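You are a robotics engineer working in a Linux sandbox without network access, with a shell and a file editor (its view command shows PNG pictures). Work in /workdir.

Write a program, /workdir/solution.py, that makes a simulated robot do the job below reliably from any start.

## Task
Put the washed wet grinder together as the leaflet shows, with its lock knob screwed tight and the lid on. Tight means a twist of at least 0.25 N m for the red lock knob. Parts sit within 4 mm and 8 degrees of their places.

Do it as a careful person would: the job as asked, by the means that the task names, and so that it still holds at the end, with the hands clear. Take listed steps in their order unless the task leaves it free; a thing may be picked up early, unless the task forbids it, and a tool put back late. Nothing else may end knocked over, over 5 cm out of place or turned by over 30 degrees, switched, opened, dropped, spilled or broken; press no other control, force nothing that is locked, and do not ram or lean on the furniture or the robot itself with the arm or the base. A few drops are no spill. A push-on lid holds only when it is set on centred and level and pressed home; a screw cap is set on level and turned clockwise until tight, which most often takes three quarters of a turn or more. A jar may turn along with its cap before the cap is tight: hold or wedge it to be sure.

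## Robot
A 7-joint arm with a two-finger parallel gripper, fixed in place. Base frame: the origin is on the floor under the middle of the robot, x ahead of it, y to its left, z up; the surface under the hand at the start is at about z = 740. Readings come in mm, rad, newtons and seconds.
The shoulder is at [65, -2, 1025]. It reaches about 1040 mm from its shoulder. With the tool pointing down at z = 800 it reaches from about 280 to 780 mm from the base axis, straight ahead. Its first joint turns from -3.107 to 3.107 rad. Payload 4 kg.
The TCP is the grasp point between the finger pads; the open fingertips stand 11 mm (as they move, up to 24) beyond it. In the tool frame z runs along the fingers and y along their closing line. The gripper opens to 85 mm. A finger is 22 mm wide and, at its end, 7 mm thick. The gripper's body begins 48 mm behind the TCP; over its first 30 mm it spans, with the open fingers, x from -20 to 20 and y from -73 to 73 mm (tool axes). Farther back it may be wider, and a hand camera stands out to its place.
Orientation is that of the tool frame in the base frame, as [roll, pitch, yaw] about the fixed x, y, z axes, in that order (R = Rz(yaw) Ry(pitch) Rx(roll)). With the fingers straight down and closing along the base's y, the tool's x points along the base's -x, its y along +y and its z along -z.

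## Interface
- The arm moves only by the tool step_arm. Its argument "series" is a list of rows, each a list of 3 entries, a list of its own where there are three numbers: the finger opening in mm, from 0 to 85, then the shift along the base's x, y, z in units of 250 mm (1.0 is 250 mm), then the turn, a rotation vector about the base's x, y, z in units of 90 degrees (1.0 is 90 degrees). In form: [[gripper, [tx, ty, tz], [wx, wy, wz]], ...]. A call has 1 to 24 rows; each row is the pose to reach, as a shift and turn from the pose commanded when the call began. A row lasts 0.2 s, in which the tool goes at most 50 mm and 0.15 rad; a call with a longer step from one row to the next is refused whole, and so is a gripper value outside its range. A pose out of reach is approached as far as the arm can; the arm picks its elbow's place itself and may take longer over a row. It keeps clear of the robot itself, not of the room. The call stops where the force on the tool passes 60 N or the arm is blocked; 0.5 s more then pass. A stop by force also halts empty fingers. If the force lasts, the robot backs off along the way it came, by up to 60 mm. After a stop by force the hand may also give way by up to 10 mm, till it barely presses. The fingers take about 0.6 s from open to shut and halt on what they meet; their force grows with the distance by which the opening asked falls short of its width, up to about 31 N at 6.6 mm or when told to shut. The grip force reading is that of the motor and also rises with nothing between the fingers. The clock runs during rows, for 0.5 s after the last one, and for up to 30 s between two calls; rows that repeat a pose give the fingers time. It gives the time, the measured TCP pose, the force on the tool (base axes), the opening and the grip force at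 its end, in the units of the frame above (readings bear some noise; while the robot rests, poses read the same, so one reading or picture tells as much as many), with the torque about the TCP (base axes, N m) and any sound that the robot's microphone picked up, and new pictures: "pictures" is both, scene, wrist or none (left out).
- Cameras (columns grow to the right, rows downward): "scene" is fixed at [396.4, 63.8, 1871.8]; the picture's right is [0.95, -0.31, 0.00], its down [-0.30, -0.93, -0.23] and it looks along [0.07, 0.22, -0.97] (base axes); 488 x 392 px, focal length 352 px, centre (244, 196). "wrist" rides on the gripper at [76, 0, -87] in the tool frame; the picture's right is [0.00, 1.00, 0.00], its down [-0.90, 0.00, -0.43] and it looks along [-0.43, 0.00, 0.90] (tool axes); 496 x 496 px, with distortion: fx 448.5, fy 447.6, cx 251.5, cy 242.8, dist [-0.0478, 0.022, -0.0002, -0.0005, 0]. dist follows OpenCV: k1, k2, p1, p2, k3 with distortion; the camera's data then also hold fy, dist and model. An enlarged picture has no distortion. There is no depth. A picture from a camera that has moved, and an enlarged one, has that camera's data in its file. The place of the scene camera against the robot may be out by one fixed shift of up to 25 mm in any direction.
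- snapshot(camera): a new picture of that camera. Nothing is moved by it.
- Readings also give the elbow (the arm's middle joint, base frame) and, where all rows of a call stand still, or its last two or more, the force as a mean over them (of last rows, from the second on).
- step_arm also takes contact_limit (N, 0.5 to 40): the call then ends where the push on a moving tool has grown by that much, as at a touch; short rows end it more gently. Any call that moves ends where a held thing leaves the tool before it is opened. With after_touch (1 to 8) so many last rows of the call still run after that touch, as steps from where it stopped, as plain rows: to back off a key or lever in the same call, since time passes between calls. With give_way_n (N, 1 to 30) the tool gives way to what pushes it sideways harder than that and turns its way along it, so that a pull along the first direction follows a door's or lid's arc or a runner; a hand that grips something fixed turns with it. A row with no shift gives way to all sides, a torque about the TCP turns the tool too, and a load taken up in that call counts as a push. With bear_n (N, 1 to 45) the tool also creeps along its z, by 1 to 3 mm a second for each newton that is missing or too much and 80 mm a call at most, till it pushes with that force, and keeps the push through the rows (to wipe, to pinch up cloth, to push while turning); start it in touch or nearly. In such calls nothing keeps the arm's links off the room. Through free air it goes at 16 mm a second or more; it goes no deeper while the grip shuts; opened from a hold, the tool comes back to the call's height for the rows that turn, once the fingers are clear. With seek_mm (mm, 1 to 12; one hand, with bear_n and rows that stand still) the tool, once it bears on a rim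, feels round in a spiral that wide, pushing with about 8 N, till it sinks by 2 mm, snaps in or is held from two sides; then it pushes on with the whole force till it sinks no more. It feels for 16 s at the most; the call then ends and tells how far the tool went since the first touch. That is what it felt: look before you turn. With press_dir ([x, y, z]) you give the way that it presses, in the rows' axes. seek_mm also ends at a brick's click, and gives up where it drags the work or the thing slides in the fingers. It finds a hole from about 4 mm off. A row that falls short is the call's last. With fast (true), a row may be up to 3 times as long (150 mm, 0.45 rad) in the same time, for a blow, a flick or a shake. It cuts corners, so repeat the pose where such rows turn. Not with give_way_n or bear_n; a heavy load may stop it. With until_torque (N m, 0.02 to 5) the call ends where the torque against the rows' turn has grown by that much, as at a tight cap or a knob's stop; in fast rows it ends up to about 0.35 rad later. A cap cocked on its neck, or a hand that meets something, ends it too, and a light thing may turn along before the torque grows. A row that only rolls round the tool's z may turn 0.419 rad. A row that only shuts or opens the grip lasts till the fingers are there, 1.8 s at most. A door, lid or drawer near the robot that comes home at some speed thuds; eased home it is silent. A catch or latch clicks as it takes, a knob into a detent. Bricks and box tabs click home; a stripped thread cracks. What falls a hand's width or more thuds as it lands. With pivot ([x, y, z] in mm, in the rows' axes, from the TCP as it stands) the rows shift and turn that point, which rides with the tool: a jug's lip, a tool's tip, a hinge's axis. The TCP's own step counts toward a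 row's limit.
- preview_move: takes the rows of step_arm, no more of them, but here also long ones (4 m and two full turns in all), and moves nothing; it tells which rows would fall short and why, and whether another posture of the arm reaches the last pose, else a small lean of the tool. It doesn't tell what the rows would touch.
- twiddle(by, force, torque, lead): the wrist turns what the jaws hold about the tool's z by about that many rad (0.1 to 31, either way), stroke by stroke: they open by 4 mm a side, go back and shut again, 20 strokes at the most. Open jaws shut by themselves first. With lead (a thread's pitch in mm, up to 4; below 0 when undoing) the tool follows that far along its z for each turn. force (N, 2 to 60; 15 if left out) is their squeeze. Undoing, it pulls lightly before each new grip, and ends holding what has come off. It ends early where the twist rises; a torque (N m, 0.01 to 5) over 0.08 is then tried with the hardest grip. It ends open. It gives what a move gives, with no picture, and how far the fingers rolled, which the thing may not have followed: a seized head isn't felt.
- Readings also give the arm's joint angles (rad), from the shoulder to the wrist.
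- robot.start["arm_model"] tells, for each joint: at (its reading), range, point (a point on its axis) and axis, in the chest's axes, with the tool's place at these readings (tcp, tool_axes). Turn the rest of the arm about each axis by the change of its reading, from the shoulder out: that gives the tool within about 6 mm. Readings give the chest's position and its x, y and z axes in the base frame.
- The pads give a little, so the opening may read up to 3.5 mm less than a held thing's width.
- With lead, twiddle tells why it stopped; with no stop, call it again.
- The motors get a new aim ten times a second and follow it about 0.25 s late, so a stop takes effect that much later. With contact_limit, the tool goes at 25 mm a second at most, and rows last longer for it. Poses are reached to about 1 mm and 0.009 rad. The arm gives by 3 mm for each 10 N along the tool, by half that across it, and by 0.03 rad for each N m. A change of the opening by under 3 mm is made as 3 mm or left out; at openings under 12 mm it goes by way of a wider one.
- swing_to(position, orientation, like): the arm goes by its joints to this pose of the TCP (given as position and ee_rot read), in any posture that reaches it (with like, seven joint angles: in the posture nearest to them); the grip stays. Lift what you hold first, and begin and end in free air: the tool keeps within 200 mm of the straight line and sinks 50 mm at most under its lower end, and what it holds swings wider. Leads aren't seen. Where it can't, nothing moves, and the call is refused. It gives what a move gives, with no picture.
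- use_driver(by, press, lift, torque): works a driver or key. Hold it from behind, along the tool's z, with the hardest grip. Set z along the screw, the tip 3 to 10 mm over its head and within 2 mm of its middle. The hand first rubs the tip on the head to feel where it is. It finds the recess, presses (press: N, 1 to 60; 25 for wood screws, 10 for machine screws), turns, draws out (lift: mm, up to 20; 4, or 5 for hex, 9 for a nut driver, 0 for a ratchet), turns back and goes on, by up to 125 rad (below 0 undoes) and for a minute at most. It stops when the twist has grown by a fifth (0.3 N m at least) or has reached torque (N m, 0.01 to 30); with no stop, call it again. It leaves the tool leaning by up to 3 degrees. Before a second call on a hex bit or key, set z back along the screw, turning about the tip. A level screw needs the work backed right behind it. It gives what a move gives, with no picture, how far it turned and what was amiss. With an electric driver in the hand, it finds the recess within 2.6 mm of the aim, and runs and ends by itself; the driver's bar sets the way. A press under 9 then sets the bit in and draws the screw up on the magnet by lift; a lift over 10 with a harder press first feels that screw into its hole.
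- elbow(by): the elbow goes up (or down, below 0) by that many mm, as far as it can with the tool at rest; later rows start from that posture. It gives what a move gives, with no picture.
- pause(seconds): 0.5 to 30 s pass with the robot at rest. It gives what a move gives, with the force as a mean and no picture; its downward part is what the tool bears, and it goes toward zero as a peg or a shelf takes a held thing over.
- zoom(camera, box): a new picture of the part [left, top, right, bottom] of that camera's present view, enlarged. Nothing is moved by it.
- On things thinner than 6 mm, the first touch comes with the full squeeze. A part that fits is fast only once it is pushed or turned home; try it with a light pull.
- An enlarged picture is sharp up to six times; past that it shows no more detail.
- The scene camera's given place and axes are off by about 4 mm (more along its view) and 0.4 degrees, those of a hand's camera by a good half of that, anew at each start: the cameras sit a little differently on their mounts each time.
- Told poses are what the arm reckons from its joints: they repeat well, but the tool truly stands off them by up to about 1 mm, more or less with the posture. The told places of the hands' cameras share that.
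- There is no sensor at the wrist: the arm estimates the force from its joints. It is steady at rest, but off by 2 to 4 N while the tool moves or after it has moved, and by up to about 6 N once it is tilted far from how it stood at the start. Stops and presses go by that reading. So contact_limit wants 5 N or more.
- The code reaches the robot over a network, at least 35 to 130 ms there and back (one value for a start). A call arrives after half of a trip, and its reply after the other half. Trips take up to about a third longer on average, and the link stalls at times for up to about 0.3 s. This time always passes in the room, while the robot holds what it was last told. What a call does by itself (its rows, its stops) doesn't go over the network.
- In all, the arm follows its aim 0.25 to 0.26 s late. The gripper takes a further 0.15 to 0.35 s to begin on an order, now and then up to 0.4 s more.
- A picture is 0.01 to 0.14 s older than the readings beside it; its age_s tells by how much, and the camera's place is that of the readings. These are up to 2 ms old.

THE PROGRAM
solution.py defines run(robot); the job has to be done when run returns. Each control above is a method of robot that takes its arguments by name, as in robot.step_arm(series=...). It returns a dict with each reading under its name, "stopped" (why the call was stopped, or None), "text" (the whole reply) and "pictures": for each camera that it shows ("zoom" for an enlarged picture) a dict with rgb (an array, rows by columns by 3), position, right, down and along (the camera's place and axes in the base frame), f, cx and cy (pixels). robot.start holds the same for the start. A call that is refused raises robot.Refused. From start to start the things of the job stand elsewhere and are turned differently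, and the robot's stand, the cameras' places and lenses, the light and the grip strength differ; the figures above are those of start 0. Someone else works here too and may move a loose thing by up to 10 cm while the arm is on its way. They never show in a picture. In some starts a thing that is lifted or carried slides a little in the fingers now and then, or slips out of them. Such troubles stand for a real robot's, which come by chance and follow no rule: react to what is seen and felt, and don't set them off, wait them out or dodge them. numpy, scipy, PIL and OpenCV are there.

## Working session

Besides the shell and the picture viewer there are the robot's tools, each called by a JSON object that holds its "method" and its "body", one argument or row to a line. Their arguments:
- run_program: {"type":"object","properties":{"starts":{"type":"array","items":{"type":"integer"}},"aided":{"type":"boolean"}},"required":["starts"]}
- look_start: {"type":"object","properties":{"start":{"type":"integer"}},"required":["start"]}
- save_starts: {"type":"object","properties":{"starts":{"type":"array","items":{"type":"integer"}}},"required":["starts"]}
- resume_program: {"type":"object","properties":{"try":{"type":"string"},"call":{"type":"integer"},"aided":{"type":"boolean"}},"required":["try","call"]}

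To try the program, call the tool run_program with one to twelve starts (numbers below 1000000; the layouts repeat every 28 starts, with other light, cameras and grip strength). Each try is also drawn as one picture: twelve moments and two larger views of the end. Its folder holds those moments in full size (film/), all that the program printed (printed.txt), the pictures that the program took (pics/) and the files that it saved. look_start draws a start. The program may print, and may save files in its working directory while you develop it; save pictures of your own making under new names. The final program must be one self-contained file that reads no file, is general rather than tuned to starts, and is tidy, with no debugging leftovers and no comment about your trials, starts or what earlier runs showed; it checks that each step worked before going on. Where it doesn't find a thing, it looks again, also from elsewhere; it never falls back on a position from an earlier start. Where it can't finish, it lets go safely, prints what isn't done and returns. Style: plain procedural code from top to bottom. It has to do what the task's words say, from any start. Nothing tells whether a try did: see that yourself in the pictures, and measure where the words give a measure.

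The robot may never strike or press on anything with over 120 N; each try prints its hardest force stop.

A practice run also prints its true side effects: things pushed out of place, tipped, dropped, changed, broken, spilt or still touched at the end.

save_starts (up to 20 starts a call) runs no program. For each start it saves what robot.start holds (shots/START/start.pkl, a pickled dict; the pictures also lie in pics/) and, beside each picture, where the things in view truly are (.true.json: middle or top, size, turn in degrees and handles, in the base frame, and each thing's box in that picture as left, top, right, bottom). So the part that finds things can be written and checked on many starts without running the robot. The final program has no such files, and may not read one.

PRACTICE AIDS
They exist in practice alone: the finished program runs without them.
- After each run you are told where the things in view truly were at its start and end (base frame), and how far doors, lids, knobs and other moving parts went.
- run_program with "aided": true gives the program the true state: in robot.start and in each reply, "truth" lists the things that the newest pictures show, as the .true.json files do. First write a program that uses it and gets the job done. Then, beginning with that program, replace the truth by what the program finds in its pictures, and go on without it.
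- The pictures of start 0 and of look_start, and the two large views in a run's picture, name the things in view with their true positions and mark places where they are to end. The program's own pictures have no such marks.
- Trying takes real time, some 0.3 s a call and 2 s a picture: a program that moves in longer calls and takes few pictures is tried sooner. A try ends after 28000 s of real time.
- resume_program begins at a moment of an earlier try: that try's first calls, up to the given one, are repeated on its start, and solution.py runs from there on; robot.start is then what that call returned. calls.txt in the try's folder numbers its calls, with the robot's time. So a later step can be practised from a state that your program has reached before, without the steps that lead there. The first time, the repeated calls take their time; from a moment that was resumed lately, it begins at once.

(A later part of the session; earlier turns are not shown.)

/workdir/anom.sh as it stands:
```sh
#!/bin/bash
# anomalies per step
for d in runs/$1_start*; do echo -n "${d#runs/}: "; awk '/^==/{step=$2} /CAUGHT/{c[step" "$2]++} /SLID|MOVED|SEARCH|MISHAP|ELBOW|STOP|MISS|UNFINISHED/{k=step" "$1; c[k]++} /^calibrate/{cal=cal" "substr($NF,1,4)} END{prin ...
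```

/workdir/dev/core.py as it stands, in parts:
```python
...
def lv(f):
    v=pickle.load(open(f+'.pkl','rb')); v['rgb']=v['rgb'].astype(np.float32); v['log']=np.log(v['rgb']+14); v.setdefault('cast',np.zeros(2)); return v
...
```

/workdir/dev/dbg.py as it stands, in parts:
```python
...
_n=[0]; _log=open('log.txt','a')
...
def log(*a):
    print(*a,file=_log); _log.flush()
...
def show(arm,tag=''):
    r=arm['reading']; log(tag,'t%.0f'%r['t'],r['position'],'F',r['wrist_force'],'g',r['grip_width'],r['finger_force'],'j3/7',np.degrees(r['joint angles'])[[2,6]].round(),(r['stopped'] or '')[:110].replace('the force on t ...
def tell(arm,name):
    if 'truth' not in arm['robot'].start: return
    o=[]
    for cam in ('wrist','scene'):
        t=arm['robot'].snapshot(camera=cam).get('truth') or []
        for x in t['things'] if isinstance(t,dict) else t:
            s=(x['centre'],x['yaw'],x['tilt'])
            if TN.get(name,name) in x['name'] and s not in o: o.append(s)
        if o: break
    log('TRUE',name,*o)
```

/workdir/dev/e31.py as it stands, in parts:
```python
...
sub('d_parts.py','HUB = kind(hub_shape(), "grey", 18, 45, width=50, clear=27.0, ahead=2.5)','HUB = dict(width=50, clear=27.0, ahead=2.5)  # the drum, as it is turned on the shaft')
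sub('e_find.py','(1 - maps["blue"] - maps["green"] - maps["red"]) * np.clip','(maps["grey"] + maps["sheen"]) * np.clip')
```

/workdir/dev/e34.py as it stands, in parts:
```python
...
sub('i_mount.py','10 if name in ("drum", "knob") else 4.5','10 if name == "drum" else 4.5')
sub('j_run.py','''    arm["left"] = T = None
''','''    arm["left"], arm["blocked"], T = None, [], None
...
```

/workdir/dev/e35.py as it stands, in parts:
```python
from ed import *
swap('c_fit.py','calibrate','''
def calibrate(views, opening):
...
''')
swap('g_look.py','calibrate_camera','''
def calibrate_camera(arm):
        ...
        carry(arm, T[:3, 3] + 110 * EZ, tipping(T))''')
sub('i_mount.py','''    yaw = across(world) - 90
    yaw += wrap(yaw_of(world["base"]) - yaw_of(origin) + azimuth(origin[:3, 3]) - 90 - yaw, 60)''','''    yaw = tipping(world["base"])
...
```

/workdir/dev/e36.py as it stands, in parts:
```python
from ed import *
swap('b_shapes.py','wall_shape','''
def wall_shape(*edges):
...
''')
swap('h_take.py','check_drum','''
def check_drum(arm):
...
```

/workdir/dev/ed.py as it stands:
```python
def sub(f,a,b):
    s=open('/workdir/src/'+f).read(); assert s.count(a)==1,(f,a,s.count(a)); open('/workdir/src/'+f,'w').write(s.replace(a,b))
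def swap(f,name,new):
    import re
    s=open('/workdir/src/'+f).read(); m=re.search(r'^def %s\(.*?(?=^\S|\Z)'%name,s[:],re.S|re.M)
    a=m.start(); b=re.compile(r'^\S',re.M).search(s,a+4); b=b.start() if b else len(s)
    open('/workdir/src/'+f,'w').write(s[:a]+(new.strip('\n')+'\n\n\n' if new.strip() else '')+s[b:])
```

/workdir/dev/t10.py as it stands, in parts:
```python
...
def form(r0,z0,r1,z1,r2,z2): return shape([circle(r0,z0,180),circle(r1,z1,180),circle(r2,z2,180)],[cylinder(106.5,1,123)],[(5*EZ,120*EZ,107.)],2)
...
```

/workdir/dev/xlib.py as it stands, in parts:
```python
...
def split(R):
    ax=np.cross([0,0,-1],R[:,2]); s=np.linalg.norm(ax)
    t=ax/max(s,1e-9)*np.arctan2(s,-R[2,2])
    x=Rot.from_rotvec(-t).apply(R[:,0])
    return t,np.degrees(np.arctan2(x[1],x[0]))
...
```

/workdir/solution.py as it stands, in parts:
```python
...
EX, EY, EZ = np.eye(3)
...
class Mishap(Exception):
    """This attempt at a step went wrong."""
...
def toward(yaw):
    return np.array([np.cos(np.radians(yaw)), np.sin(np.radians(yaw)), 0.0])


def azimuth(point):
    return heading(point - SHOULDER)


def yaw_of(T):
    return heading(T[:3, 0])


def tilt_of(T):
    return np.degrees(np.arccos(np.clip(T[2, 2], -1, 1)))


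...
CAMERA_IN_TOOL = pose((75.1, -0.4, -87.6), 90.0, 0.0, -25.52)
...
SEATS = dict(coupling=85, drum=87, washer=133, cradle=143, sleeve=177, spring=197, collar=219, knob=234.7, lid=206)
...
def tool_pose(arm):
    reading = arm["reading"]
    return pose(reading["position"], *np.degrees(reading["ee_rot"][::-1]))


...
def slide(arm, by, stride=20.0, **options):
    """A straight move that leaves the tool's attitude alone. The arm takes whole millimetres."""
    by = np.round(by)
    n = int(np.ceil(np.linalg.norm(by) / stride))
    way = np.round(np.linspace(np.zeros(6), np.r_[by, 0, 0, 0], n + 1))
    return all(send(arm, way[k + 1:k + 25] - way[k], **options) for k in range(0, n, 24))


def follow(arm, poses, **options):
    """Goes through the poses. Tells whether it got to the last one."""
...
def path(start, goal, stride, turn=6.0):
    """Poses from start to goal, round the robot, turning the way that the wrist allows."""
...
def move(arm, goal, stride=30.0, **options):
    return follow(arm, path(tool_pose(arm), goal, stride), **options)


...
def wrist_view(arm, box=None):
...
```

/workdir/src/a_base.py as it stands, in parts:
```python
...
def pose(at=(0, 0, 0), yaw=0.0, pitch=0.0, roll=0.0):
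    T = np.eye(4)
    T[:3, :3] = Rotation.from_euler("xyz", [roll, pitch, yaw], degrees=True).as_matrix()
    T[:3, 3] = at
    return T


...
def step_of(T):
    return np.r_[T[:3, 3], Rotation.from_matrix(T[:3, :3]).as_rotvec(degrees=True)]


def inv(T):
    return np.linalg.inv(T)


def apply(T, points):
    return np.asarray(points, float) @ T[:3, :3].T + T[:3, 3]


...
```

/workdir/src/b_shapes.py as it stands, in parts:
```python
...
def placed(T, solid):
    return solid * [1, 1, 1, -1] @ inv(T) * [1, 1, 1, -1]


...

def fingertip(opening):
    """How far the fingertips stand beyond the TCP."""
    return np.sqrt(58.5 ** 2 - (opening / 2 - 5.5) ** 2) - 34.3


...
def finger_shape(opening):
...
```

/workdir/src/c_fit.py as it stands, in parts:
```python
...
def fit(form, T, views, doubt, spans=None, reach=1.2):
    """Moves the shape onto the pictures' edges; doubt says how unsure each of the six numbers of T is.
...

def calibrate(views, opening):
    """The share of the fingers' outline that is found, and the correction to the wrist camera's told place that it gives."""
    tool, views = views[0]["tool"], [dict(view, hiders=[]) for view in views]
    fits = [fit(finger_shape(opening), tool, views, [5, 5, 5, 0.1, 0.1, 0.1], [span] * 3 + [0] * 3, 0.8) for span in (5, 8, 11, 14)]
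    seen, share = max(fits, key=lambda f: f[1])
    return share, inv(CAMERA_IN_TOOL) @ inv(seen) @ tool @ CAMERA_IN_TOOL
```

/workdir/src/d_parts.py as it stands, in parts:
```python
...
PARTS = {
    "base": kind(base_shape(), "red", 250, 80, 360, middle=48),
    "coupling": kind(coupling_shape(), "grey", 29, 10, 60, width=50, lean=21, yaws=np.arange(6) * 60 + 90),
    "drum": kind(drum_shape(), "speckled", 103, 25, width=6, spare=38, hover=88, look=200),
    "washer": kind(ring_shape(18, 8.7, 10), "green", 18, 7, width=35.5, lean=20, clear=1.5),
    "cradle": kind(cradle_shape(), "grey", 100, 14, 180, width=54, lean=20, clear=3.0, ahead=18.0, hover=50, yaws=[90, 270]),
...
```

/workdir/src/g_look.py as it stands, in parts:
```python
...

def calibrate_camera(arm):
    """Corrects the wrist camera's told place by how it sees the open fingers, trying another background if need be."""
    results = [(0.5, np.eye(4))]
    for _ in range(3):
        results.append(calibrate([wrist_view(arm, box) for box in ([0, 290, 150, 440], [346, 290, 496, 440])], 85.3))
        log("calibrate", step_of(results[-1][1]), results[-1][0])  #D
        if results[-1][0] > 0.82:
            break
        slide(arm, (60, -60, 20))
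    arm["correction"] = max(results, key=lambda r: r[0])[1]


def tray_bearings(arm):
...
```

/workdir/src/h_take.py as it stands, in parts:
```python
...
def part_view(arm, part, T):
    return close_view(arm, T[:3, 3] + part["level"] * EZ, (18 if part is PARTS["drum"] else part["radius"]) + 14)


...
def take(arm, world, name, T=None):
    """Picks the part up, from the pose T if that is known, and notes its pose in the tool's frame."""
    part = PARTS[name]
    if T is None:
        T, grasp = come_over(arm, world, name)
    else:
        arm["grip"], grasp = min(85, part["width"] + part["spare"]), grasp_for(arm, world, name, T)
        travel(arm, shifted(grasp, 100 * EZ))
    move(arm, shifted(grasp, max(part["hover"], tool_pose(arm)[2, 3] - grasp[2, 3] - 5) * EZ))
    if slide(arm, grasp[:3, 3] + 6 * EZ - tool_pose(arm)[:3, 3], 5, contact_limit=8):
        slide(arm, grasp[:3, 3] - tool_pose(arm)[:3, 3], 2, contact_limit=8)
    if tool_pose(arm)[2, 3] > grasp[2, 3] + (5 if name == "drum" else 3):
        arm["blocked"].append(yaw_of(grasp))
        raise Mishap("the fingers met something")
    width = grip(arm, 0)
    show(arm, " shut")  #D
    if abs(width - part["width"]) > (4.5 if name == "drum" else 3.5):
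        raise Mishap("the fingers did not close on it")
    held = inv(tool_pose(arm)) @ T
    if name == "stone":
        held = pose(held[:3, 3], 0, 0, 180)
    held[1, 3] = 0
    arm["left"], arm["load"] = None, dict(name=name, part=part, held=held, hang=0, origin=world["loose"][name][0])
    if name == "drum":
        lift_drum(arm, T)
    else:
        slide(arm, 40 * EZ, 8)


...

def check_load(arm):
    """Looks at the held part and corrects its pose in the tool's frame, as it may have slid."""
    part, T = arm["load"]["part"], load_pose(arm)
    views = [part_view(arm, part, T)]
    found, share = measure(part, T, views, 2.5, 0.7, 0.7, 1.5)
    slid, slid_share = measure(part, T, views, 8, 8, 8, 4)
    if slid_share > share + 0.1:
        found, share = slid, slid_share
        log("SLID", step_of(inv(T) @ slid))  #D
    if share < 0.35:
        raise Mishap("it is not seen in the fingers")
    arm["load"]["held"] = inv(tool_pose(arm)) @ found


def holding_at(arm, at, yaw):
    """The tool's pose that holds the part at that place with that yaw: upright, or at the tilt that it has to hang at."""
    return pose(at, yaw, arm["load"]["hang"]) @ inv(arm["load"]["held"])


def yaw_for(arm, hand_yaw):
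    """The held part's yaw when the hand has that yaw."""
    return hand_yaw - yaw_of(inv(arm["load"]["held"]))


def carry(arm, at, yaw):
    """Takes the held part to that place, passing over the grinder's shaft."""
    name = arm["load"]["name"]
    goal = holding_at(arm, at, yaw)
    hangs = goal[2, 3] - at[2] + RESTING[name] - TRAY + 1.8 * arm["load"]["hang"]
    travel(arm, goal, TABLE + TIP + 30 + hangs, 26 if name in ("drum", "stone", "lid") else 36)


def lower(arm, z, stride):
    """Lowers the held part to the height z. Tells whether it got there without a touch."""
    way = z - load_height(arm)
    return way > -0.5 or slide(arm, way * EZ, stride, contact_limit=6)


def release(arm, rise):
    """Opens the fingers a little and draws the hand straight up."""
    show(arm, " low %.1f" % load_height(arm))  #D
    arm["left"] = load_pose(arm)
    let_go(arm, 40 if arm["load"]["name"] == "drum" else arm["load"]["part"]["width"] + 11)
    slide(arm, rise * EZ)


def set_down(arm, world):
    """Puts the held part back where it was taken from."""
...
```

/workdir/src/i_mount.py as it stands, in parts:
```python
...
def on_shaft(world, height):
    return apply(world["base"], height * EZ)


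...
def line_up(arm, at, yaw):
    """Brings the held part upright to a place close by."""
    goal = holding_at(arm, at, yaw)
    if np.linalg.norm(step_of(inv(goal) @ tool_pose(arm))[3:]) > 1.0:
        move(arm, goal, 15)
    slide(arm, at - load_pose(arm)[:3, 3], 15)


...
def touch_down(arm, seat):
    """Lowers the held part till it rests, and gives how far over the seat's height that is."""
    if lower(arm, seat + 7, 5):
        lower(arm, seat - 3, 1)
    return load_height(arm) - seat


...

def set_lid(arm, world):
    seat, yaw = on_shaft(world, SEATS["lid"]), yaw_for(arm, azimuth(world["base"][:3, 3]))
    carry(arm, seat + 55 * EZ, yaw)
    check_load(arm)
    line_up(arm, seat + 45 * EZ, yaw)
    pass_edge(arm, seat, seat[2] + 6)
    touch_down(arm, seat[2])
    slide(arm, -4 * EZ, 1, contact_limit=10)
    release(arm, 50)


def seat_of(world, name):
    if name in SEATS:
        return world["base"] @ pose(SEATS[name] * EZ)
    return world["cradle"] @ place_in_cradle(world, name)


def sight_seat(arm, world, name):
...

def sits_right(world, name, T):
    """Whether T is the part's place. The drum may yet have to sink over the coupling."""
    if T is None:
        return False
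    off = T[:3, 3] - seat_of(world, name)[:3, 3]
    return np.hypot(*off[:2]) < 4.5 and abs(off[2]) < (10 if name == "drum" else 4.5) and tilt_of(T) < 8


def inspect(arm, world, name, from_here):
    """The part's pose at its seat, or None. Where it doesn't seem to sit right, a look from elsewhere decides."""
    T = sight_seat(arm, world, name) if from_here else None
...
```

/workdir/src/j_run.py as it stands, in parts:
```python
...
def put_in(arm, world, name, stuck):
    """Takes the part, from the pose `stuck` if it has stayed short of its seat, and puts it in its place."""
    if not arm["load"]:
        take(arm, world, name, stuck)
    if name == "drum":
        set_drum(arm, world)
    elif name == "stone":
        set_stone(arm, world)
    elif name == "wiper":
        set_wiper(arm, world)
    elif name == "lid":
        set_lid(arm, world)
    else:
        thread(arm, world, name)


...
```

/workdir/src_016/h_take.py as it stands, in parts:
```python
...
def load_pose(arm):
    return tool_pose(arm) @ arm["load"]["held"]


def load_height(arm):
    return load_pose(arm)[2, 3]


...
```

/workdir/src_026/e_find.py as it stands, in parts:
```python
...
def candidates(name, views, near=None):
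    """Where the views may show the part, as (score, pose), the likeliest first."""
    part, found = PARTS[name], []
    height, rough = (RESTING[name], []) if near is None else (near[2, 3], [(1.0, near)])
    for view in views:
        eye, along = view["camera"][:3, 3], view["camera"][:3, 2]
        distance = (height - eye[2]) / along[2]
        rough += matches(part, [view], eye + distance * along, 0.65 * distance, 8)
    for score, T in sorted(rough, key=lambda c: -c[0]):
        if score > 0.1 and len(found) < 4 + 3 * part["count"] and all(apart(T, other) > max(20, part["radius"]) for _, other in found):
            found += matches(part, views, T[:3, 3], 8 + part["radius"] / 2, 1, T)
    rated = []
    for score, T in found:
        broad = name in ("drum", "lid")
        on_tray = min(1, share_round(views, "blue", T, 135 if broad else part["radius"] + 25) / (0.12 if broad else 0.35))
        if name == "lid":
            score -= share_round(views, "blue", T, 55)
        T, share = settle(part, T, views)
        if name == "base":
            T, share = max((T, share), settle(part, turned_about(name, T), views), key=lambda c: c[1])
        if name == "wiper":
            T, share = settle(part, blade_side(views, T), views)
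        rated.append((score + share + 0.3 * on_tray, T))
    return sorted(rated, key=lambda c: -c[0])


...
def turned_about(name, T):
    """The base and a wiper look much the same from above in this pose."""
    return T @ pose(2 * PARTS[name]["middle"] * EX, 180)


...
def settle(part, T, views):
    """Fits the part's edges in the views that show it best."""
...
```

View /workdir/pics/a.png

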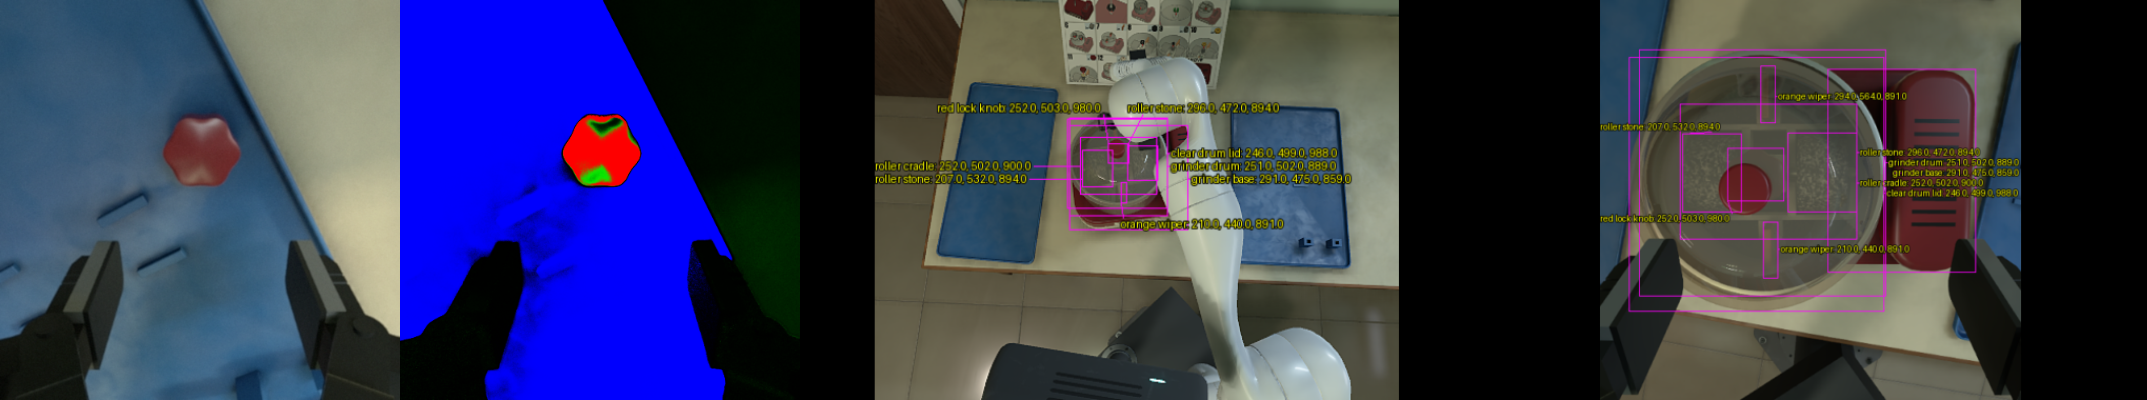

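```bash
cd /workdir/dev && cat > t20.py <<'E'
from core import *
import re
from multiprocessing import Pool
def carried(form,T):
    return dict(form,points=apply(T,form['points']),tangents=form['tangents']@T[:3,:3].T,solids=[placed(T,s) for s in form['solids']],rods=[(apply(T,a),apply(T,b),r) for a,b,r in form['rods']])
jobs=[]
for d in sorted(glob.glob('../runs/033_start*')):
    L=open(d+'/log.txt').read().split('\n'); step=None; shut=False
    for i,l in enumerate(L):
        if l.startswith('=='): step=l.split()[1]; shut=False
        if l.startswith(' shut'): shut=True
        if l.startswith(' low'): shut=False
        if shut and l.startswith('  fit') and L[i+1].startswith('  fit') and l.split()[1]==L[i+1].split()[1] and step!='drum':
            n=[float(x) for x in re.findall(r'-?\d+\.?\d*',l)]; m=[float(x) for x in re.findall(r'-?\d+\.?\d*',L[i+1])]
            T=pose(n[1:4],n[4]-n[12]); T=T@pose(-np.array(n[7:10]))
            jobs.append((d,step,int(n[0]),T,n[6],m[6]))
def job(j):
    d,step,k,T,s1,s2=j
    v=lv(d+'/v%03d'%k); tool=v['tool']; f=carried(PARTS[step]['form'],inv(tool)@T)
    A,a=fit(f,tool,[v],[1.5,1,1,.7,1,1.5],[2.5,1.5,0,0,0,0])
    B,b=max((fit(f,tool@pose(pitch=p),[v],[6,1,6,.7,6,1.5],[9,0,9,0,5,0]) for p in (-10,0,10)),key=lambda c:c[1])
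    return step,d[-3:],k,s1,s2,a,b,step_of(inv(tool)@A),step_of(inv(tool)@B)
if __name__=='__main__':
    R=Pool(8).map(job,jobs)
    np.set_printoptions(precision=1)
    for name in PARTS:
        r=[x for x in R if x[0]==name]
        if r: print(name,'best',' '.join('%.2f'%max(x[5],x[6]) for x in r))
    for x in sorted(R,key=lambda x:x[0]):
        if x[6]>x[5]+.03: print(*x[:3],'old %.2f %.2f new %.2f %.2f'%x[3:7],x[8][[0,2,4]], x[8][[1,3,5]] if np.abs(x[8][[1,3,5]]).max()>1 else '')
E
OMP_NUM_THREADS=1 python3 t20.py
```

```text
coupling best 0.95 0.99 0.96 0.98 0.96 0.98 0.96 0.96
washer best 0.93 0.96 0.97 0.95 0.92 0.95 0.93 0.95
cradle best 0.78 0.72 0.75 0.78 0.75 0.75 0.75 0.74
stone best 0.85 0.76 0.85 0.79 0.86 0.80 0.84 0.85 0.86 0.81 0.91 0.80 0.86 0.79 0.80 0.79
wiper best 0.86 0.78 0.89 0.87 0.88 0.80 0.88 0.85 0.89 0.87 0.78 0.90 0.94 0.89 0.91 0.83 0.80
sleeve best 0.95 0.93 0.96 0.96 0.95 0.96 0.94 0.92
spring best 0.90 0.89 0.87 0.91 0.85 0.89 0.92 0.86
collar best 0.97 0.97 0.99 0.99 0.93 0.98 0.98 0.98
knob best 0.95 0.93 0.91 0.92 0.90 0.72 0.90 0.95 0.93 0.92
lid best 0.96 0.82 0.80 0.99 0.99 0.98 0.96 0.89
coupling 109 12 old 0.87 0.93 new 0.94 0.99 [ 1.2  2.  -5.9] 
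coupling 111 12 old 0.87 0.96 new 0.76 0.96 [ 0.2  1.2 -2.9] 
coupling 115 12 old 0.57 0.97 new 0.82 0.98 [  1.7   4.1 -11.1] 
coupling 118 12 old 0.88 0.96 new 0.84 0.96 [ 0.   1.2 -2.1] 
coupling 119 19 old 0.82 0.96 new 0.79 0.96 [-0.2  1.4 -2.8] 
cradle 109 31 old 0.56 0.56 new 0.55 0.72 [ 0.9  0.5 -4.6] 
cradle 111 31 old 0.48 0.59 new 0.60 0.75 [ 0.1  1.3 -3.6] 
cradle 118 31 old 0.51 0.60 new 0.55 0.75 [ 1.2  1.5 -4.2] 
cradle 119 38 old 0.51 0.53 new 0.51 0.74 [ 0.6  1.6 -3.7] 
knob 116 84 old 0.56 0.67 new 0.68 0.90 [-2.3  1.4  3.1] [ 0.7 -0.2  1.7]
knob 116 87 old 0.64 0.63 new 0.62 0.72 [-5.8  2.8  8. ] 
lid 115 92 old 0.56 0.93 new 0.58 0.99 [ 0.6  6.9 -6.4] 
sleeve 116 63 old 0.42 0.95 new 0.26 0.95 [-0.3 -6.   0.5] 
spring 105 71 old 0.84 0.86 new 0.81 0.90 [  3.    1.5 -10.4] 
spring 109 71 old 0.84 0.89 new 0.86 0.89 [ 4.3  1.2 -3.5] 
spring 111 71 old 0.86 0.91 new 0.83 0.87 [ 2.8  0.9 -2.5] 
spring 115 73 old 0.83 0.88 new 0.87 0.91 [ 2.2 -4.4  5.5] 
spring 117 71 old 0.78 0.88 new 0.82 0.89 [ 5.4 -1.5 -1.3] 
spring 118 71 old 0.86 0.90 new 0.80 0.92 [ 4.9  0.3 -4.8] 
spring 119 78 old 0.82 0.86 new 0.83 0.86 [ 3.4 -3.3 -1.7] 
stone 109 36 old 0.84 0.85 new 0.81 0.85 [ 0.  -1.4  0.1] 
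stone 109 42 old 0.73 0.79 new 0.73 0.79 [ 1.  -1.3  0.4] 
stone 111 42 old 0.49 0.84 new 0.49 0.80 [0.2 4.4 3.1] 
stone 116 41 old 0.59 0.62 new 0.63 0.81 [-0.8 -0.   3.3] 
stone 117 36 old 0.81 0.91 new 0.83 0.91 [-3.5  1.4  2.6] 
stone 118 36 old 0.51 0.86 new 0.53 0.86 [ 0.4  3.8 -0.3] 
wiper 109 56 old 0.78 0.82 new 0.80 0.87 [ 0.9 -3.   2.9] 
wiper 115 49 old 0.71 0.88 new 0.70 0.88 [-0.4  4.6 -0.6] 
wiper 115 58 old 0.84 0.90 new 0.86 0.89 [-3.3  1.1  2.5] 
wiper 116 55 old 0.73 0.83 new 0.74 0.78 [ 5.6 -0.  -7.4] 
wiper 117 56 old 0.76 0.94 new 0.72 0.94 [ 4.8 -0.5  0. ] 
wiper 119 56 old 0.65 0.78 new 0.73 0.83 [ 1.6  2.3 -4.7] 
wiper 119 63 old 0.71 0.66 new 0.65 0.80 [ 2.  -0.2  0.6] [ 0.2 -0.1  1.5]
```

```bash
cd /workdir && cp -r src src_033 && cd dev && cat > e37.py <<'E'
from ed import *
sub('b_shapes.py','''def fingertip(opening):''','''def placed_shape(T, form):
    return dict(form, points=apply(T, form["points"]), tangents=form["tangents"] @ T[:3, :3].T,
                solids=[placed(T, solid) for solid in form["solids"]],
                rods=[(apply(T, a), apply(T, b), radius) for a, b, radius in form["rods"]])


def fingertip(opening):''')
swap('h_take.py','check_load','''
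def check_load(arm):
    """Looks at the held part and corrects its pose in the tool's frame, as it may have slid or swung between the pads."""
    load, tool = arm["load"], tool_pose(arm)
    form, views = placed_shape(load["held"], load["part"]["form"]), [part_view(arm, load["part"], load_pose(arm))]
    found, share = fit(form, tool, views, [1.5, 1, 1, 0.7, 1, 1.5], [2.5, 1.5, 0, 0, 0, 0])
    slid, slid_share = best_of(fit(form, tool @ pose(pitch=swing), views, [6, 1, 6, 0.7, 6, 1.5], [9, 0, 9, 0, 5, 0])
                               for swing in (0, -10, 10, -20, 20))
    log("  held", _n[0] - 1, "%.2f %.2f" % (share, slid_share), np.round(step_of(inv(tool) @ slid), 1))  #D
    if slid_share > share + 0.03:
        found, share = slid, slid_share
        if np.abs(step_of(inv(tool) @ slid)).max() > 4: log("SLID")  #D
    if share < 0.5:
        raise Mishap("it is not seen in the fingers")
    load["held"] = inv(tool) @ found @ load["held"]
    tell(arm, load["name"], load_pose(arm))  #D
''')
sub('c_fit.py','''def calibrate(views''','''def best_of(fits):
    return max(fits, key=lambda found: found[1])


def calibrate(views''')
sub('c_fit.py','''    fits = [fit(finger_shape(opening), tool, views, [5, 5, 5, 0.1, 0.1, 0.1], [span] * 3 + [0] * 3, 0.8) for span in (5, 8, 11, 14)]
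    seen, share = max(fits, key=lambda f: f[1])
    return share, inv(CAMERA_IN_TOOL) @ inv(seen) @ tool @ CAMERA_IN_TOOL
''','''    seen, share = best_of(fit(finger_shape(opening), tool, views, [5, 5, 5, 0.1, 0.1, 0.1], [span, span, span, 0, 0, 0], 0.8)
                          for span in (5, 8, 11, 14))
    return inv(CAMERA_IN_TOOL) @ inv(seen) @ tool @ CAMERA_IN_TOOL, share
''')
sub('c_fit.py','''The share of the fingers' outline that is found, and the correction to the wrist camera's told place that it gives.''','''The correction to the wrist camera's told place that puts the fingers where they are seen, and the share of that fit.''')
swap('g_look.py','calibrate_camera','''
def calibrate_camera(arm):
    """Corrects the wrist camera's told place by how it sees the open fingers, trying another background if need be."""
    results = [(np.eye(4), 0.5)]
    for _ in range(3):
        results.append(calibrate([wrist_view(arm, box) for box in ([0, 290, 150, 440], [346, 290, 496, 440])], 85.3))
        log("calibrate", step_of(results[-1][0]), results[-1][1])  #D
        if results[-1][1] > 0.82:
            break
        slide(arm, (60, -60, 20))
    arm["correction"] = best_of(results)[0]
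''')
sub('e_find.py','''        T, share = settle(part, T, views)
        if name == "base":
            T, share = max((T, share), settle(part, turned_about(name, T), views), key=lambda c: c[1])
''','''        T, share = best_of(settle(part, T @ pose(yaw=turn), views) for turn in ((0, 20, 40) if part["period"] == 60 else (0,)))
        if name == "base":
            T, share = best_of([(T, share), settle(part, turned_about(name, T), views)])
''')
sub('h_take.py','''    return way > -0.5 or slide(arm, way * EZ, stride, contact_limit=6)''','''    return way > -0.5 or slide(arm, way * EZ, stride, contact_limit=13 if arm["load"]["name"] == "drum" else 6)''')
sub('h_take.py','''    else:
        arm["grip"], grasp = min(85,''','''    else:
        T = pose(apply(T, part["level"] * EZ) - part["level"] * EZ, yaw_of(T))
        arm["grip"], grasp = min(85,''')
swap('i_mount.py','set_lid','''
def set_lid(arm, world):
    """Tucks one side of the lid's lip into the drum, which then guides it, levels the lid and presses it home."""
    seat, facing = on_shaft(world, SEATS["lid"]), azimuth(world["base"][:3, 3])
    yaw = yaw_for(arm, facing)
    carry(arm, seat + 55 * EZ, yaw)
    check_load(arm)
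    way = [pose(seat + up * EZ + aside * toward(facing + 90), facing, 0, tilt) @ holding_at(arm, (0, 0, 0), yaw - facing)
           for up, aside, tilt in ((30, 4, 4), (9.5, 4, 4), (8.5, 0, 4), (4.5, 0, 2), (2, 0, 0))]
    move(arm, way[0], 10)
    follow(arm, [T for a, b in zip(way, way[1:]) for T in path(a, b, 2, 1)], contact_limit=12)
    show(arm, " tucked %.1f" % load_height(arm)); tell(arm, "lid")  #D
    line_up(arm, np.r_[seat[:2], load_height(arm)], yaw)
    touch_down(arm, seat[2])
    slide(arm, -4 * EZ, 1, contact_limit=10)
    release(arm, 50)
''')
swap('i_mount.py','sits_right','''
def sits_right(world, name, T):
    """Whether T is the part's place, judged where the part is seen. The drum may yet have to sink over the coupling."""
    if T is None:
        return False
    seen = PARTS[name]["level"] * EZ
    off = apply(T, seen) - apply(seat_of(world, name), seen)
    log("  off", off, "%.1f" % tilt_of(T))  #D
    return np.hypot(*off[:2]) < (3.2 if name == "lid" else 4.5) and abs(off[2]) < (10 if name == "drum" else 4.5) and tilt_of(T) < 8
''')
sub('j_run.py','''    if not arm["load"]:
        take(arm, world, name, stuck)
''','''    if stuck is not None:
        take(arm, world, name, stuck)
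        if name in ("knob", "lid"):
            # They may lie askew in the fingers now; the tray levels them.
            set_down(arm, world)
    if not arm["load"]:
        take(arm, world, name)
''')
E
python3 e37.py && python3 - <<'E'
s=open('/workdir/dev/dbg.py').read()
s=s.replace("def tell(arm,name):","MID=dict(coupling=7.4,washer=5,cradle=17,stone=0,sleeve=10,spring=10.7,collar=4.5,knob=12.5,lid=39)\ndef tell(arm,name,T=None):")
s=s.replace("    log('TRUE',name,*o)","""    if T is not None:
        c=apply(T,(17,0,-5) if name=='wiper' else MID[name]*EZ)
        if o:
            x=min(o,key=lambda s:np.linalg.norm(c-s[0])); log('  ERR',name,tool_pose(arm)[:3,:3].T@(c-x[0]),'tilt %.1f/%d'%(tilt_of(T),x[2]))
        return
    log('TRUE',name,*o)""")
open('/workdir/dev/dbg.py','w').write(s)
E
cd .. && ./mk.sh && python3 -c "import ast;ast.parse(open('solution.py').read())" && sed -i 's/cal; for/cal; for/' anom.sh
```

```text
(no output)
```

{"method": "run_program", "body": {
  "starts": [120,121,122,123,124,125,126,127,128,129],
  "aided": true
}}

```text
start 120: the program ran to its end; ended at 652 s after 401 calls; force stops 0; side effects: none; picture: runs/034_start120/film.png
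truly, at the start (base frame, mm): grinder base middle [381.0, 329.0, 859.0], turned -39.0 degrees; black drive coupling middle [495.0, 49.0, 751.0], turned -45.0 degrees; grinder drum middle [78.0, 580.0, 806.0], turned -43.0 degrees; green washer middle [544.0, 0.0, 749.0], turned -45.0 degrees; roller cradle middle [760.0, 216.0, 761.0], turned -45.0 degrees; black sleeve middle [552.0, 113.0, 754.0], turned -45.0 degrees; coil spring middle [598.0, 67.0, 755.0], turned -45.0 degrees; brass collar middle [725.0, -18.0, 748.0], turned -45.0 degrees; clear drum lid middle [244.0, 759.0, 783.0], turned -43.0 degrees; roller stone middle [637.0, 170.0, 784.0], turned -45.0 degrees; orange wiper middle [605.0, -31.0, 777.0], turned -45.0 degrees; roller stone middle [722.0, 85.0, 784.0], turned -45.0 degrees; orange wiper middle [655.0, -81.0, 777.0], turned -45.0 degrees; red lock knob middle [801.0, 62.0, 756.0], turned -45.0 degrees
truly, at the end (base frame, mm): grinder base middle [381.0, 329.0, 859.0], turned -39.0 degrees; grinder drum middle [343.0, 360.0, 889.0], turned -103.0 degrees; green washer middle [343.0, 359.0, 878.0], turned 5.0 degrees; roller cradle middle [343.0, 359.0, 900.0], turned -37.0 degrees; black sleeve middle [343.0, 360.0, 927.0], turned -103.0 degrees; coil spring middle [362.0, 395.0, 865.0], turned -80.0 degrees; brass collar middle [725.0, -18.0, 748.0], turned -45.0 degrees; clear drum lid middle [244.0, 759.0, 783.0], turned -43.0 degrees; roller stone middle [300.0, 391.0, 894.0], turned 143.0 degrees; orange wiper middle [299.0, 299.0, 892.0], turned 143.0 degrees; roller stone middle [387.0, 327.0, 894.0], turned -38.0 degrees; orange wiper middle [388.0, 419.0, 891.0], turned -37.0 degrees; red lock knob middle [801.0, 62.0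, 756.0], turned -45.0 degrees
The spring, attempt 1: it is not seen in its place.
The spring, attempt 2: the fingers did not close on it.
The spring, attempt 3: the fingers did not close on it.
The spring, attempt 4: the fingers did not close on it.
The spring, attempt 5: the fingers did not close on it.
The spring, attempt 6: the fingers did not close on it.
Stopped: the spring could not be put in. Not done: spring, collar, knob, lid.

start 121: the program ran to its end; ended at 1008 s after 539 calls; force stops 0; side effects: none; picture: runs/034_start121/film.png
truly, at the start (base frame, mm): grinder base middle [360.0, 417.0, 859.0], turned -62.0 degrees; black drive coupling middle [495.0, 120.0, 751.0], turned -45.0 degrees; grinder drum middle [52.0, 641.0, 806.0], turned -45.0 degrees; green washer middle [544.0, 71.0, 749.0], turned -45.0 degrees; roller cradle middle [760.0, 286.0, 761.0], turned -45.0 degrees; black sleeve middle [552.0, 184.0, 754.0], turned -45.0 degrees; coil spring middle [598.0, 138.0, 755.0], turned -45.0 degrees; brass collar middle [725.0, 53.0, 748.0], turned -45.0 degrees; clear drum lid middle [223.0, 814.0, 783.0], turned -45.0 degrees; roller stone middle [637.0, 241.0, 784.0], turned -45.0 degrees; orange wiper middle [605.0, 40.0, 777.0], turned -45.0 degrees; roller stone middle [722.0, 156.0, 784.0], turned -45.0 degrees; orange wiper middle [655.0, -10.0, 777.0], turned -45.0 degrees; red lock knob middle [801.0, 132.0, 756.0], turned -45.0 degrees; blue tray middle [682.0, 166.0, 762.0], turned -45.0 degrees
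truly, at the end (base frame, mm): grinder base middle [360.0, 417.0, 859.0], turned -62.0 degrees; grinder drum middle [338.0, 461.0, 889.0], turned -62.0 degrees; green washer middle [338.0, 461.0, 878.0], turned -25.0 degrees; roller cradle middle [338.0, 459.0, 900.0], turned -63.0 degrees; black sleeve middle [338.0, 460.0, 927.0], turned -129.0 degrees; brass collar middle [337.0, 460.0, 963.0], turned -23.0 degrees; clear drum lid middle [339.0, 460.0, 985.0], turned -64.0 degrees; roller stone middle [313.0, 507.0, 894.0], turned -62.0 degrees; orange wiper middle [404.0, 493.0, 891.0], turned -63.0 degrees; roller stone middle [364.0, 409.0, 894.0], turned -63.0 degrees; orange wiper middle [271.0, 425.0, 891.0], turned 117.0 degrees; red lock knob middle [338.0, 460.0, 980.0], turned 9.0 degrees
The stone, attempt 1: it would not go in.
The stone, attempt 2: it would not go in.
The grinder is put together, with its knob tight and its lid on.

start 122: the program ran to its end; ended at 636 s after 399 calls; force stops 0; side effects: none; picture: runs/034_start122/film.png
truly, at the start (base frame, mm): grinder base middle [396.0, 456.0, 859.0], turned -58.0 degrees; black drive coupling middle [503.0, 133.0, 751.0], turned -46.0 degrees; grinder drum middle [51.0, 638.0, 806.0], turned -44.0 degrees; green washer middle [551.0, 82.0, 749.0], turned -46.0 degrees; roller cradle middle [771.0, 293.0, 761.0], turned -46.0 degrees; black sleeve middle [561.0, 195.0, 754.0], turned -46.0 degrees; coil spring middle [606.0, 148.0, 755.0], turned -46.0 degrees; brass collar middle [731.0, 60.0, 748.0], turned -46.0 degrees; clear drum lid middle [221.0, 813.0, 783.0], turned -44.0 degrees; roller stone middle [647.0, 250.0, 784.0], turned -46.0 degrees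; orange wiper middle [611.0, 49.0, 777.0], turned -46.0 degrees; roller stone middle [730.0, 163.0, 784.0], turned -46.0 degrees; orange wiper middle [660.0, -1.0, 777.0], turned -46.0 degrees; red lock knob middle [809.0, 138.0, 756.0], turned -46.0 degrees
truly, at the end (base frame, mm): grinder base middle [396.0, 456.0, 859.0], turned -58.0 degrees; grinder drum middle [370.0, 497.0, 889.0], turned -57.0 degrees; roller cradle middle [370.0, 496.0, 900.0], turned -55.0 degrees; black sleeve middle [370.0, 496.0, 927.0], turned -126.0 degrees; coil spring middle [341.0, 478.0, 863.0], turned -67.0 degrees; brass collar middle [731.0, 60.0, 748.0], turned -46.0 degrees; clear drum lid middle [221.0, 813.0, 783.0], turned -44.0 degrees; roller stone middle [340.0, 540.0, 894.0], turned 123.0 degrees; orange wiper middle [308.0, 454.0, 891.0], turned 125.0 degrees; roller stone middle [401.0, 452.0, 894.0], turned -57.0 degrees; orange wiper middle [432.0, 539.0, 892.0], turned -55.0 degrees; red lock knob middle [809.0, 138.0, 756.0], turned -46.0 degrees
The spring, attempt 1: it is not seen in its place.
The spring, attempt 2: it is not seen in its place.
Stopped: the spring was not found. Not done: spring, collar, knob, lid.

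start 123: the program ran to its end; ended at 974 s after 485 calls; force stops 0; side effects: none; picture: runs/034_start123/film.png
truly, at the start (base frame, mm): grinder base middle [423.0, 470.0, 859.0], turned -32.0 degrees; black drive coupling middle [532.0, 150.0, 751.0], turned -43.0 degrees; grinder drum middle [105.0, 668.0, 806.0], turned -44.0 degrees; green washer middle [583.0, 103.0, 749.0], turned -43.0 degrees; roller cradle middle [791.0, 325.0, 761.0], turned -43.0 degrees; black sleeve middle [586.0, 216.0, 754.0], turned -43.0 degrees; coil spring middle [634.0, 171.0, 755.0], turned -43.0 degrees; brass collar middle [764.0, 91.0, 748.0], turned -43.0 degrees; clear drum lid middle [275.0, 843.0, 783.0], turned -44.0 degrees; roller stone middle [670.0, 276.0, 784.0], turned -43.0 degrees; orange wiper middle [645.0, 74.0, 777.0], turned -43.0 degrees; roller stone middle [757.0, 194.0, 784.0], turned -43.0 degrees; orange wiper middle [696.0, 26.0, 777.0], turned -43.0 degrees; red lock knob middle [838.0, 173.0, 756.0], turned -43.0 degrees
truly, at the end (base frame, mm): grinder base middle [423.0, 470.0, 859.0], turned -32.0 degrees; grinder drum middle [382.0, 495.0, 889.0], turned -100.0 degrees; green washer middle [384.0, 496.0, 878.0], turned 1.0 degrees; roller cradle middle [383.0, 495.0, 900.0], turned -32.0 degrees; black sleeve middle [383.0, 497.0, 927.0], turned -98.0 degrees; coil spring middle [383.0, 495.0, 948.0], turned -2.0 degrees; brass collar middle [382.0, 495.0, 963.0], turned 7.0 degrees; clear drum lid middle [383.0, 495.0, 985.0], turned -63.0 degrees; roller stone middle [429.0, 466.0, 894.0], turned -32.0 degrees; orange wiper middle [344.0, 432.0, 891.0], turned 148.0 degrees; roller stone middle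 [338.0, 523.0, 894.0], turned 148.0 degrees; orange wiper middle [423.0, 559.0, 891.0], turned -32.0 degrees; red lock knob middle [383.0, 496.0, 980.0], turned 36.0 degrees
The wiper, attempt 1: it would not go in.
The grinder is put together, with its knob tight and its lid on.

start 124: the program ran to its end; ended at 918 s after 448 calls; force stops 0; side effects: none; picture: runs/034_start124/film.png
truly, at the start (base frame, mm): grinder base middle [395.0, 351.0, 859.0], turned -56.0 degrees; black drive coupling middle [495.0, 49.0, 751.0], turned -45.0 degrees; grinder drum middle [85.0, 612.0, 806.0], turned -50.0 degrees; green washer middle [544.0, 0.0, 749.0], turned -45.0 degrees; roller cradle middle [760.0, 216.0, 761.0], turned -45.0 degrees; black sleeve middle [552.0, 113.0, 754.0], turned -45.0 degrees; coil spring middle [598.0, 67.0, 755.0], turned -45.0 degrees; brass collar middle [725.0, -18.0, 748.0], turned -45.0 degrees; clear drum lid middle [272.0, 768.0, 783.0], turned -50.0 degrees; roller stone middle [637.0, 170.0, 784.0], turned -45.0 degrees; orange wiper middle [605.0, -31.0, 777.0], turned -45.0 degrees; roller stone middle [722.0, 85.0, 784.0], turned -45.0 degrees; orange wiper middle [655.0, -81.0, 777.0], turned -45.0 degrees; red lock knob middle [801.0, 62.0, 756.0], turned -45.0 degrees; blue tray middle [682.0, 95.0, 762.0], turned -45.0 degrees
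truly, at the end (base frame, mm): grinder base middle [395.0, 351.0, 859.0], turned -56.0 degrees; grinder drum middle [368.0, 391.0, 889.0], turned -60.0 degrees; green washer middle [369.0, 391.0, 878.0], turned -10.0 degrees; roller cradle middle [369.0, 391.0, 900.0], turned -54.0 degrees; black sleeve middle [368.0, 391.0, 927.0], turned -111.0 degrees; coil spring middle [367.0, 391.0, 948.0], turned -9.0 degrees; clear drum lid middle [368.0, 391.0, 985.0], turned -73.0 degrees; roller stone middle [337.0, 434.0, 894.0], turned 125.0 degrees; orange wiper middle [308.0, 348.0, 891.0], turned 126.0 degrees; roller stone middle [401.0, 346.0, 894.0], turned -56.0 degrees; orange wiper middle [430.0, 434.0, 891.0], turned -54.0 degrees; red lock knob middle [368.0, 391.0, 980.0], turned 12.0 degrees
The grinder is put together, with its knob tight and its lid on.

start 125: the program ran to its end; ended at 907 s after 427 calls; force stops 0; side effects: none; picture: runs/034_start125/film.png
truly, at the start (base frame, mm): grinder base middle [394.0, 341.0, 859.0], turned -46.0 degrees; black drive coupling middle [495.0, 49.0, 751.0], turned -45.0 degrees; grinder drum middle [92.0, 597.0, 806.0], turned -47.0 degrees; green washer middle [544.0, 0.0, 749.0], turned -45.0 degrees; roller cradle middle [760.0, 216.0, 761.0], turned -45.0 degrees; black sleeve middle [552.0, 113.0, 754.0], turned -45.0 degrees; coil spring middle [598.0, 67.0, 755.0], turned -45.0 degrees; brass collar middle [725.0, -18.0, 748.0], turned -45.0 degrees; clear drum lid middle [271.0, 762.0, 783.0], turned -47.0 degrees; roller stone middle [637.0, 170.0, 784.0], turned -45.0 degrees; orange wiper middle [605.0, -31.0, 777.0], turned -45.0 degrees; roller stone middle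 [722.0, 85.0, 784.0], turned -45.0 degrees; orange wiper middle [655.0, -81.0, 777.0], turned -45.0 degrees; red lock knob middle [801.0, 62.0, 756.0], turned -45.0 degrees
truly, at the end (base frame, mm): grinder base middle [394.0, 341.0, 859.0], turned -47.0 degrees; grinder drum middle [360.0, 376.0, 889.0], turned -113.0 degrees; green washer middle [361.0, 376.0, 878.0], turned -2.0 degrees; roller cradle middle [361.0, 376.0, 900.0], turned -45.0 degrees; black sleeve middle [361.0, 376.0, 927.0], turned -106.0 degrees; clear drum lid middle [361.0, 375.0, 985.0], turned -70.0 degrees; roller stone middle [322.0, 415.0, 894.0], turned 135.0 degrees; orange wiper middle [308.0, 324.0, 891.0], turned 135.0 degrees; roller stone middle [399.0, 338.0, 894.0], turned -46.0 degrees; orange wiper middle [414.0, 429.0, 891.0], turned -45.0 degrees; red lock knob middle [361.0, 376.0, 980.0], turned 22.0 degrees
The grinder is put together, with its knob tight and its lid on.

start 126: the program ran to its end; ended at 876 s after 426 calls; force stops 0; side effects: none; picture: runs/034_start126/film.png
truly, at the start (base frame, mm): grinder base middle [408.0, 502.0, 859.0], turned -44.0 degrees; black drive coupling middle [529.0, 156.0, 751.0], turned -44.0 degrees; grinder drum middle [130.0, 685.0, 806.0], turned -39.0 degrees; green washer middle [579.0, 107.0, 749.0], turned -44.0 degrees; roller cradle middle [791.0, 327.0, 761.0], turned -44.0 degrees; black sleeve middle [584.0, 220.0, 754.0], turned -44.0 degrees; coil spring middle [631.0, 175.0, 755.0], turned -44.0 degrees; brass collar middle [760.0, 93.0, 748.0], turned -44.0 degrees; clear drum lid middle [285.0, 874.0, 783.0], turned -39.0 degrees; roller stone middle [668.0, 279.0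, 784.0], turned -44.0 degrees; orange wiper middle [641.0, 77.0, 777.0], turned -44.0 degrees; roller stone middle [755.0, 195.0, 784.0], turned -44.0 degrees; orange wiper middle [691.0, 28.0, 777.0], turned -44.0 degrees; red lock knob middle [835.0, 173.0, 756.0], turned -44.0 degrees
truly, at the end (base frame, mm): grinder base middle [408.0, 502.0, 859.0], turned -44.0 degrees; grinder drum middle [373.0, 535.0, 889.0], turned -46.0 degrees; roller cradle middle [373.0, 535.0, 900.0], turned -42.0 degrees; black sleeve middle [373.0, 535.0, 927.0], turned -113.0 degrees; clear drum lid middle [373.0, 536.0, 985.0], turned -55.0 degrees; roller stone middle [333.0, 570.0, 894.0], turned 138.0 degrees; orange wiper middle [324.0, 479.0, 894.0], turned 138.0 degrees; roller stone middle [414.0, 498.0, 894.0], turned -43.0 degrees; orange wiper middle [424.0, 590.0, 891.0], turned -42.0 degrees; red lock knob middle [373.0, 535.0, 980.0], turned 27.0 degrees
The grinder is put together, with its knob tight and its lid on.

start 127: the program ran to its end; ended at 1013 s after 412 calls; force stops 0; side effects: none; picture: runs/034_start127/film.png
truly, at the start (base frame, mm): grinder base middle [442.0, 453.0, 859.0], turned -52.0 degrees; black drive coupling middle [543.0, 175.0, 751.0], turned -47.0 degrees; grinder drum middle [113.0, 667.0, 806.0], turned -45.0 degrees; green washer middle [590.0, 123.0, 749.0], turned -47.0 degrees; roller cradle middle [814.0, 331.0, 761.0], turned -47.0 degrees; black sleeve middle [602.0, 236.0, 754.0], turned -47.0 degrees; coil spring middle [646.0, 189.0, 755.0], turned -47.0 degrees; brass collar middle [770.0, 99.0, 748.0], turned -47.0 degrees; clear drum lid middle [286.0, 839.0, 783.0], turned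 -45.0 degrees; roller stone middle [689.0, 290.0, 784.0], turned -47.0 degrees; orange wiper middle [650.0, 90.0, 777.0], turned -47.0 degrees; roller stone middle [770.0, 202.0, 784.0], turned -47.0 degrees; orange wiper middle [697.0, 39.0, 777.0], turned -47.0 degrees; red lock knob middle [849.0, 175.0, 756.0], turned -47.0 degrees
truly, at the end (base frame, mm): grinder base middle [442.0, 453.0, 859.0], turned -52.0 degrees; grinder drum middle [412.0, 492.0, 889.0], turned -50.0 degrees; green washer middle [413.0, 491.0, 878.0], turned -23.0 degrees; roller cradle middle [412.0, 491.0, 900.0], turned -52.0 degrees; black sleeve middle [412.0, 491.0, 927.0], turned -124.0 degrees; brass collar middle [412.0, 492.0, 963.0], turned -19.0 degrees; clear drum lid middle [286.0, 839.0, 783.0], turned -45.0 degrees; roller stone middle [379.0, 533.0, 894.0], turned 128.0 degrees; orange wiper middle [353.0, 445.0, 891.0], turned 128.0 degrees; roller stone middle [445.0, 447.0, 894.0], turned -52.0 degrees; orange wiper middle [471.0, 537.0, 891.0], turned -52.0 degrees; red lock knob middle [412.0, 491.0, 980.0], turned 16.0 degrees
Stopped: the knob did not get tight. Not done: knob, lid.

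start 128: the program ran to its end; ended at 954 s after 478 calls; force stops 0; side effects: none; picture: runs/034_start128/film.png
truly, at the start (base frame, mm): grinder base middle [347.0, 485.0, 859.0], turned -49.0 degrees; black drive coupling middle [456.0, 159.0, 751.0], turned -45.0 degrees; grinder drum middle [41.0, 676.0, 806.0], turned -48.0 degrees; green washer middle [505.0, 109.0, 749.0], turned -45.0 degrees; roller cradle middle [722.0, 324.0, 761.0], turned -45.0 degrees; black sleeve middle [513.0, 222.0, 754.0], turned -45.0 degrees; coil spring middle [558.0, 176.0, 755.0], turned -45.0 degrees; brass collar middle [685.0, 91.0, 748.0], turned -45.0 degrees; clear drum lid middle [223.0, 839.0, 783.0], turned -48.0 degrees; roller stone middle [598.0, 279.0, 784.0], turned -45.0 degrees; orange wiper middle [566.0, 78.0, 777.0], turned -45.0 degrees; roller stone middle [683.0, 194.0, 784.0], turned -45.0 degrees; orange wiper middle [615.0, 28.0, 777.0], turned -45.0 degrees; red lock knob middle [762.0, 170.0, 756.0], turned -45.0 degrees
truly, at the end (base frame, mm): grinder base middle [347.0, 485.0, 859.0], turned -49.0 degrees; grinder drum middle [315.0, 522.0, 889.0], turned -53.0 degrees; roller cradle middle [315.0, 521.0, 900.0], turned -45.0 degrees; black sleeve middle [316.0, 522.0, 927.0], turned -120.0 degrees; clear drum lid middle [112.0, 725.0, 786.0], turned 128.0 degrees; roller stone middle [277.0, 559.0, 894.0], turned 135.0 degrees; orange wiper middle [368.0, 574.0, 891.0], turned -45.0 degrees; roller stone middle [354.0, 482.0, 894.0], turned -47.0 degrees; orange wiper middle [262.0, 468.0, 891.0], turned 135.0 degrees; red lock knob middle [315.0, 521.0, 980.0], turned 25.0 degrees
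The lid, attempt 1: it is not seen in its place.
The lid, attempt 2: it slipped out of the fingers.
Stopped: the lid was not found. Not done: lid.

start 129: the program ran to its end; ended at 1005 s after 510 calls; force stops 0; side effects: none; picture: runs/034_start129/film.png
truly, at the start (base frame, mm): grinder base middle [491.0, -76.0, 859.0], turned -99.0 degrees; black drive coupling middle [385.0, -365.0, 751.0], turned -90.0 degrees; grinder drum middle [476.0, 299.0, 806.0], turned -91.0 degrees; green washer middle [385.0, -435.0, 749.0], turned -90.0 degrees; roller cradle middle [690.0, -435.0, 761.0], turned -90.0 degrees; black sleeve middle [470.0, -360.0, 754.0], turned -90.0 degrees; coil spring middle [470.0, -425.0, 755.0], turned -90.0 degrees; brass collar middle [500.0, -575.0, 748.0], turned -90.0 degrees; clear drum lid middle [719.0, 294.0, 783.0], turned -91.0 degrees; roller stone middle [571.0, -380.0, 784.0], turned -90.0 degrees; orange wiper middle [406.0, -500.0, 777.0], turned -90.0 degrees; roller stone middle [571.0, -500.0, 784.0], turned -90.0 degrees; orange wiper middle [406.0, -570.0, 777.0], turned -90.0 degrees; red lock knob middle [610.0, -573.0, 756.0], turned -90.0 degrees
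truly, at the end (base frame, mm): grinder base middle [491.0, -76.0, 859.0], turned -99.0 degrees; grinder drum middle [499.0, -29.0, 889.0], turned -159.0 degrees; green washer middle [499.0, -29.0, 878.0], turned -46.0 degrees; roller cradle middle [498.0, -29.0, 900.0], turned -97.0 degrees; black sleeve middle [499.0, -29.0, 927.0], turned -147.0 degrees; coil spring middle [500.0, -30.0, 948.0], turned -52.0 degrees; brass collar middle [498.0, -29.0, 963.0], turned -46.0 degrees; clear drum lid middle [499.0, -24.0, 988.0], turned -126.0 degrees; roller stone middle [492.0, -83.0, 894.0], turned -98.0 degrees; orange wiper middle [573.0, -37.0, 891.0], turned -97.0 degrees; roller stone middle [504.0, 25.0, 894.0], turned 83.0 degrees; orange wiper middle [424.0, -21.0, 891.0], turned 83.0 degrees; red lock knob middle [498.0, -29.0, 980.0], turned -29.0 degrees
The spring, attempt 1: it is not seen in its place.
The lid, attempt 1: it is not seen in its place.
The grinder is put together, with its knob tight and its lid on.
```

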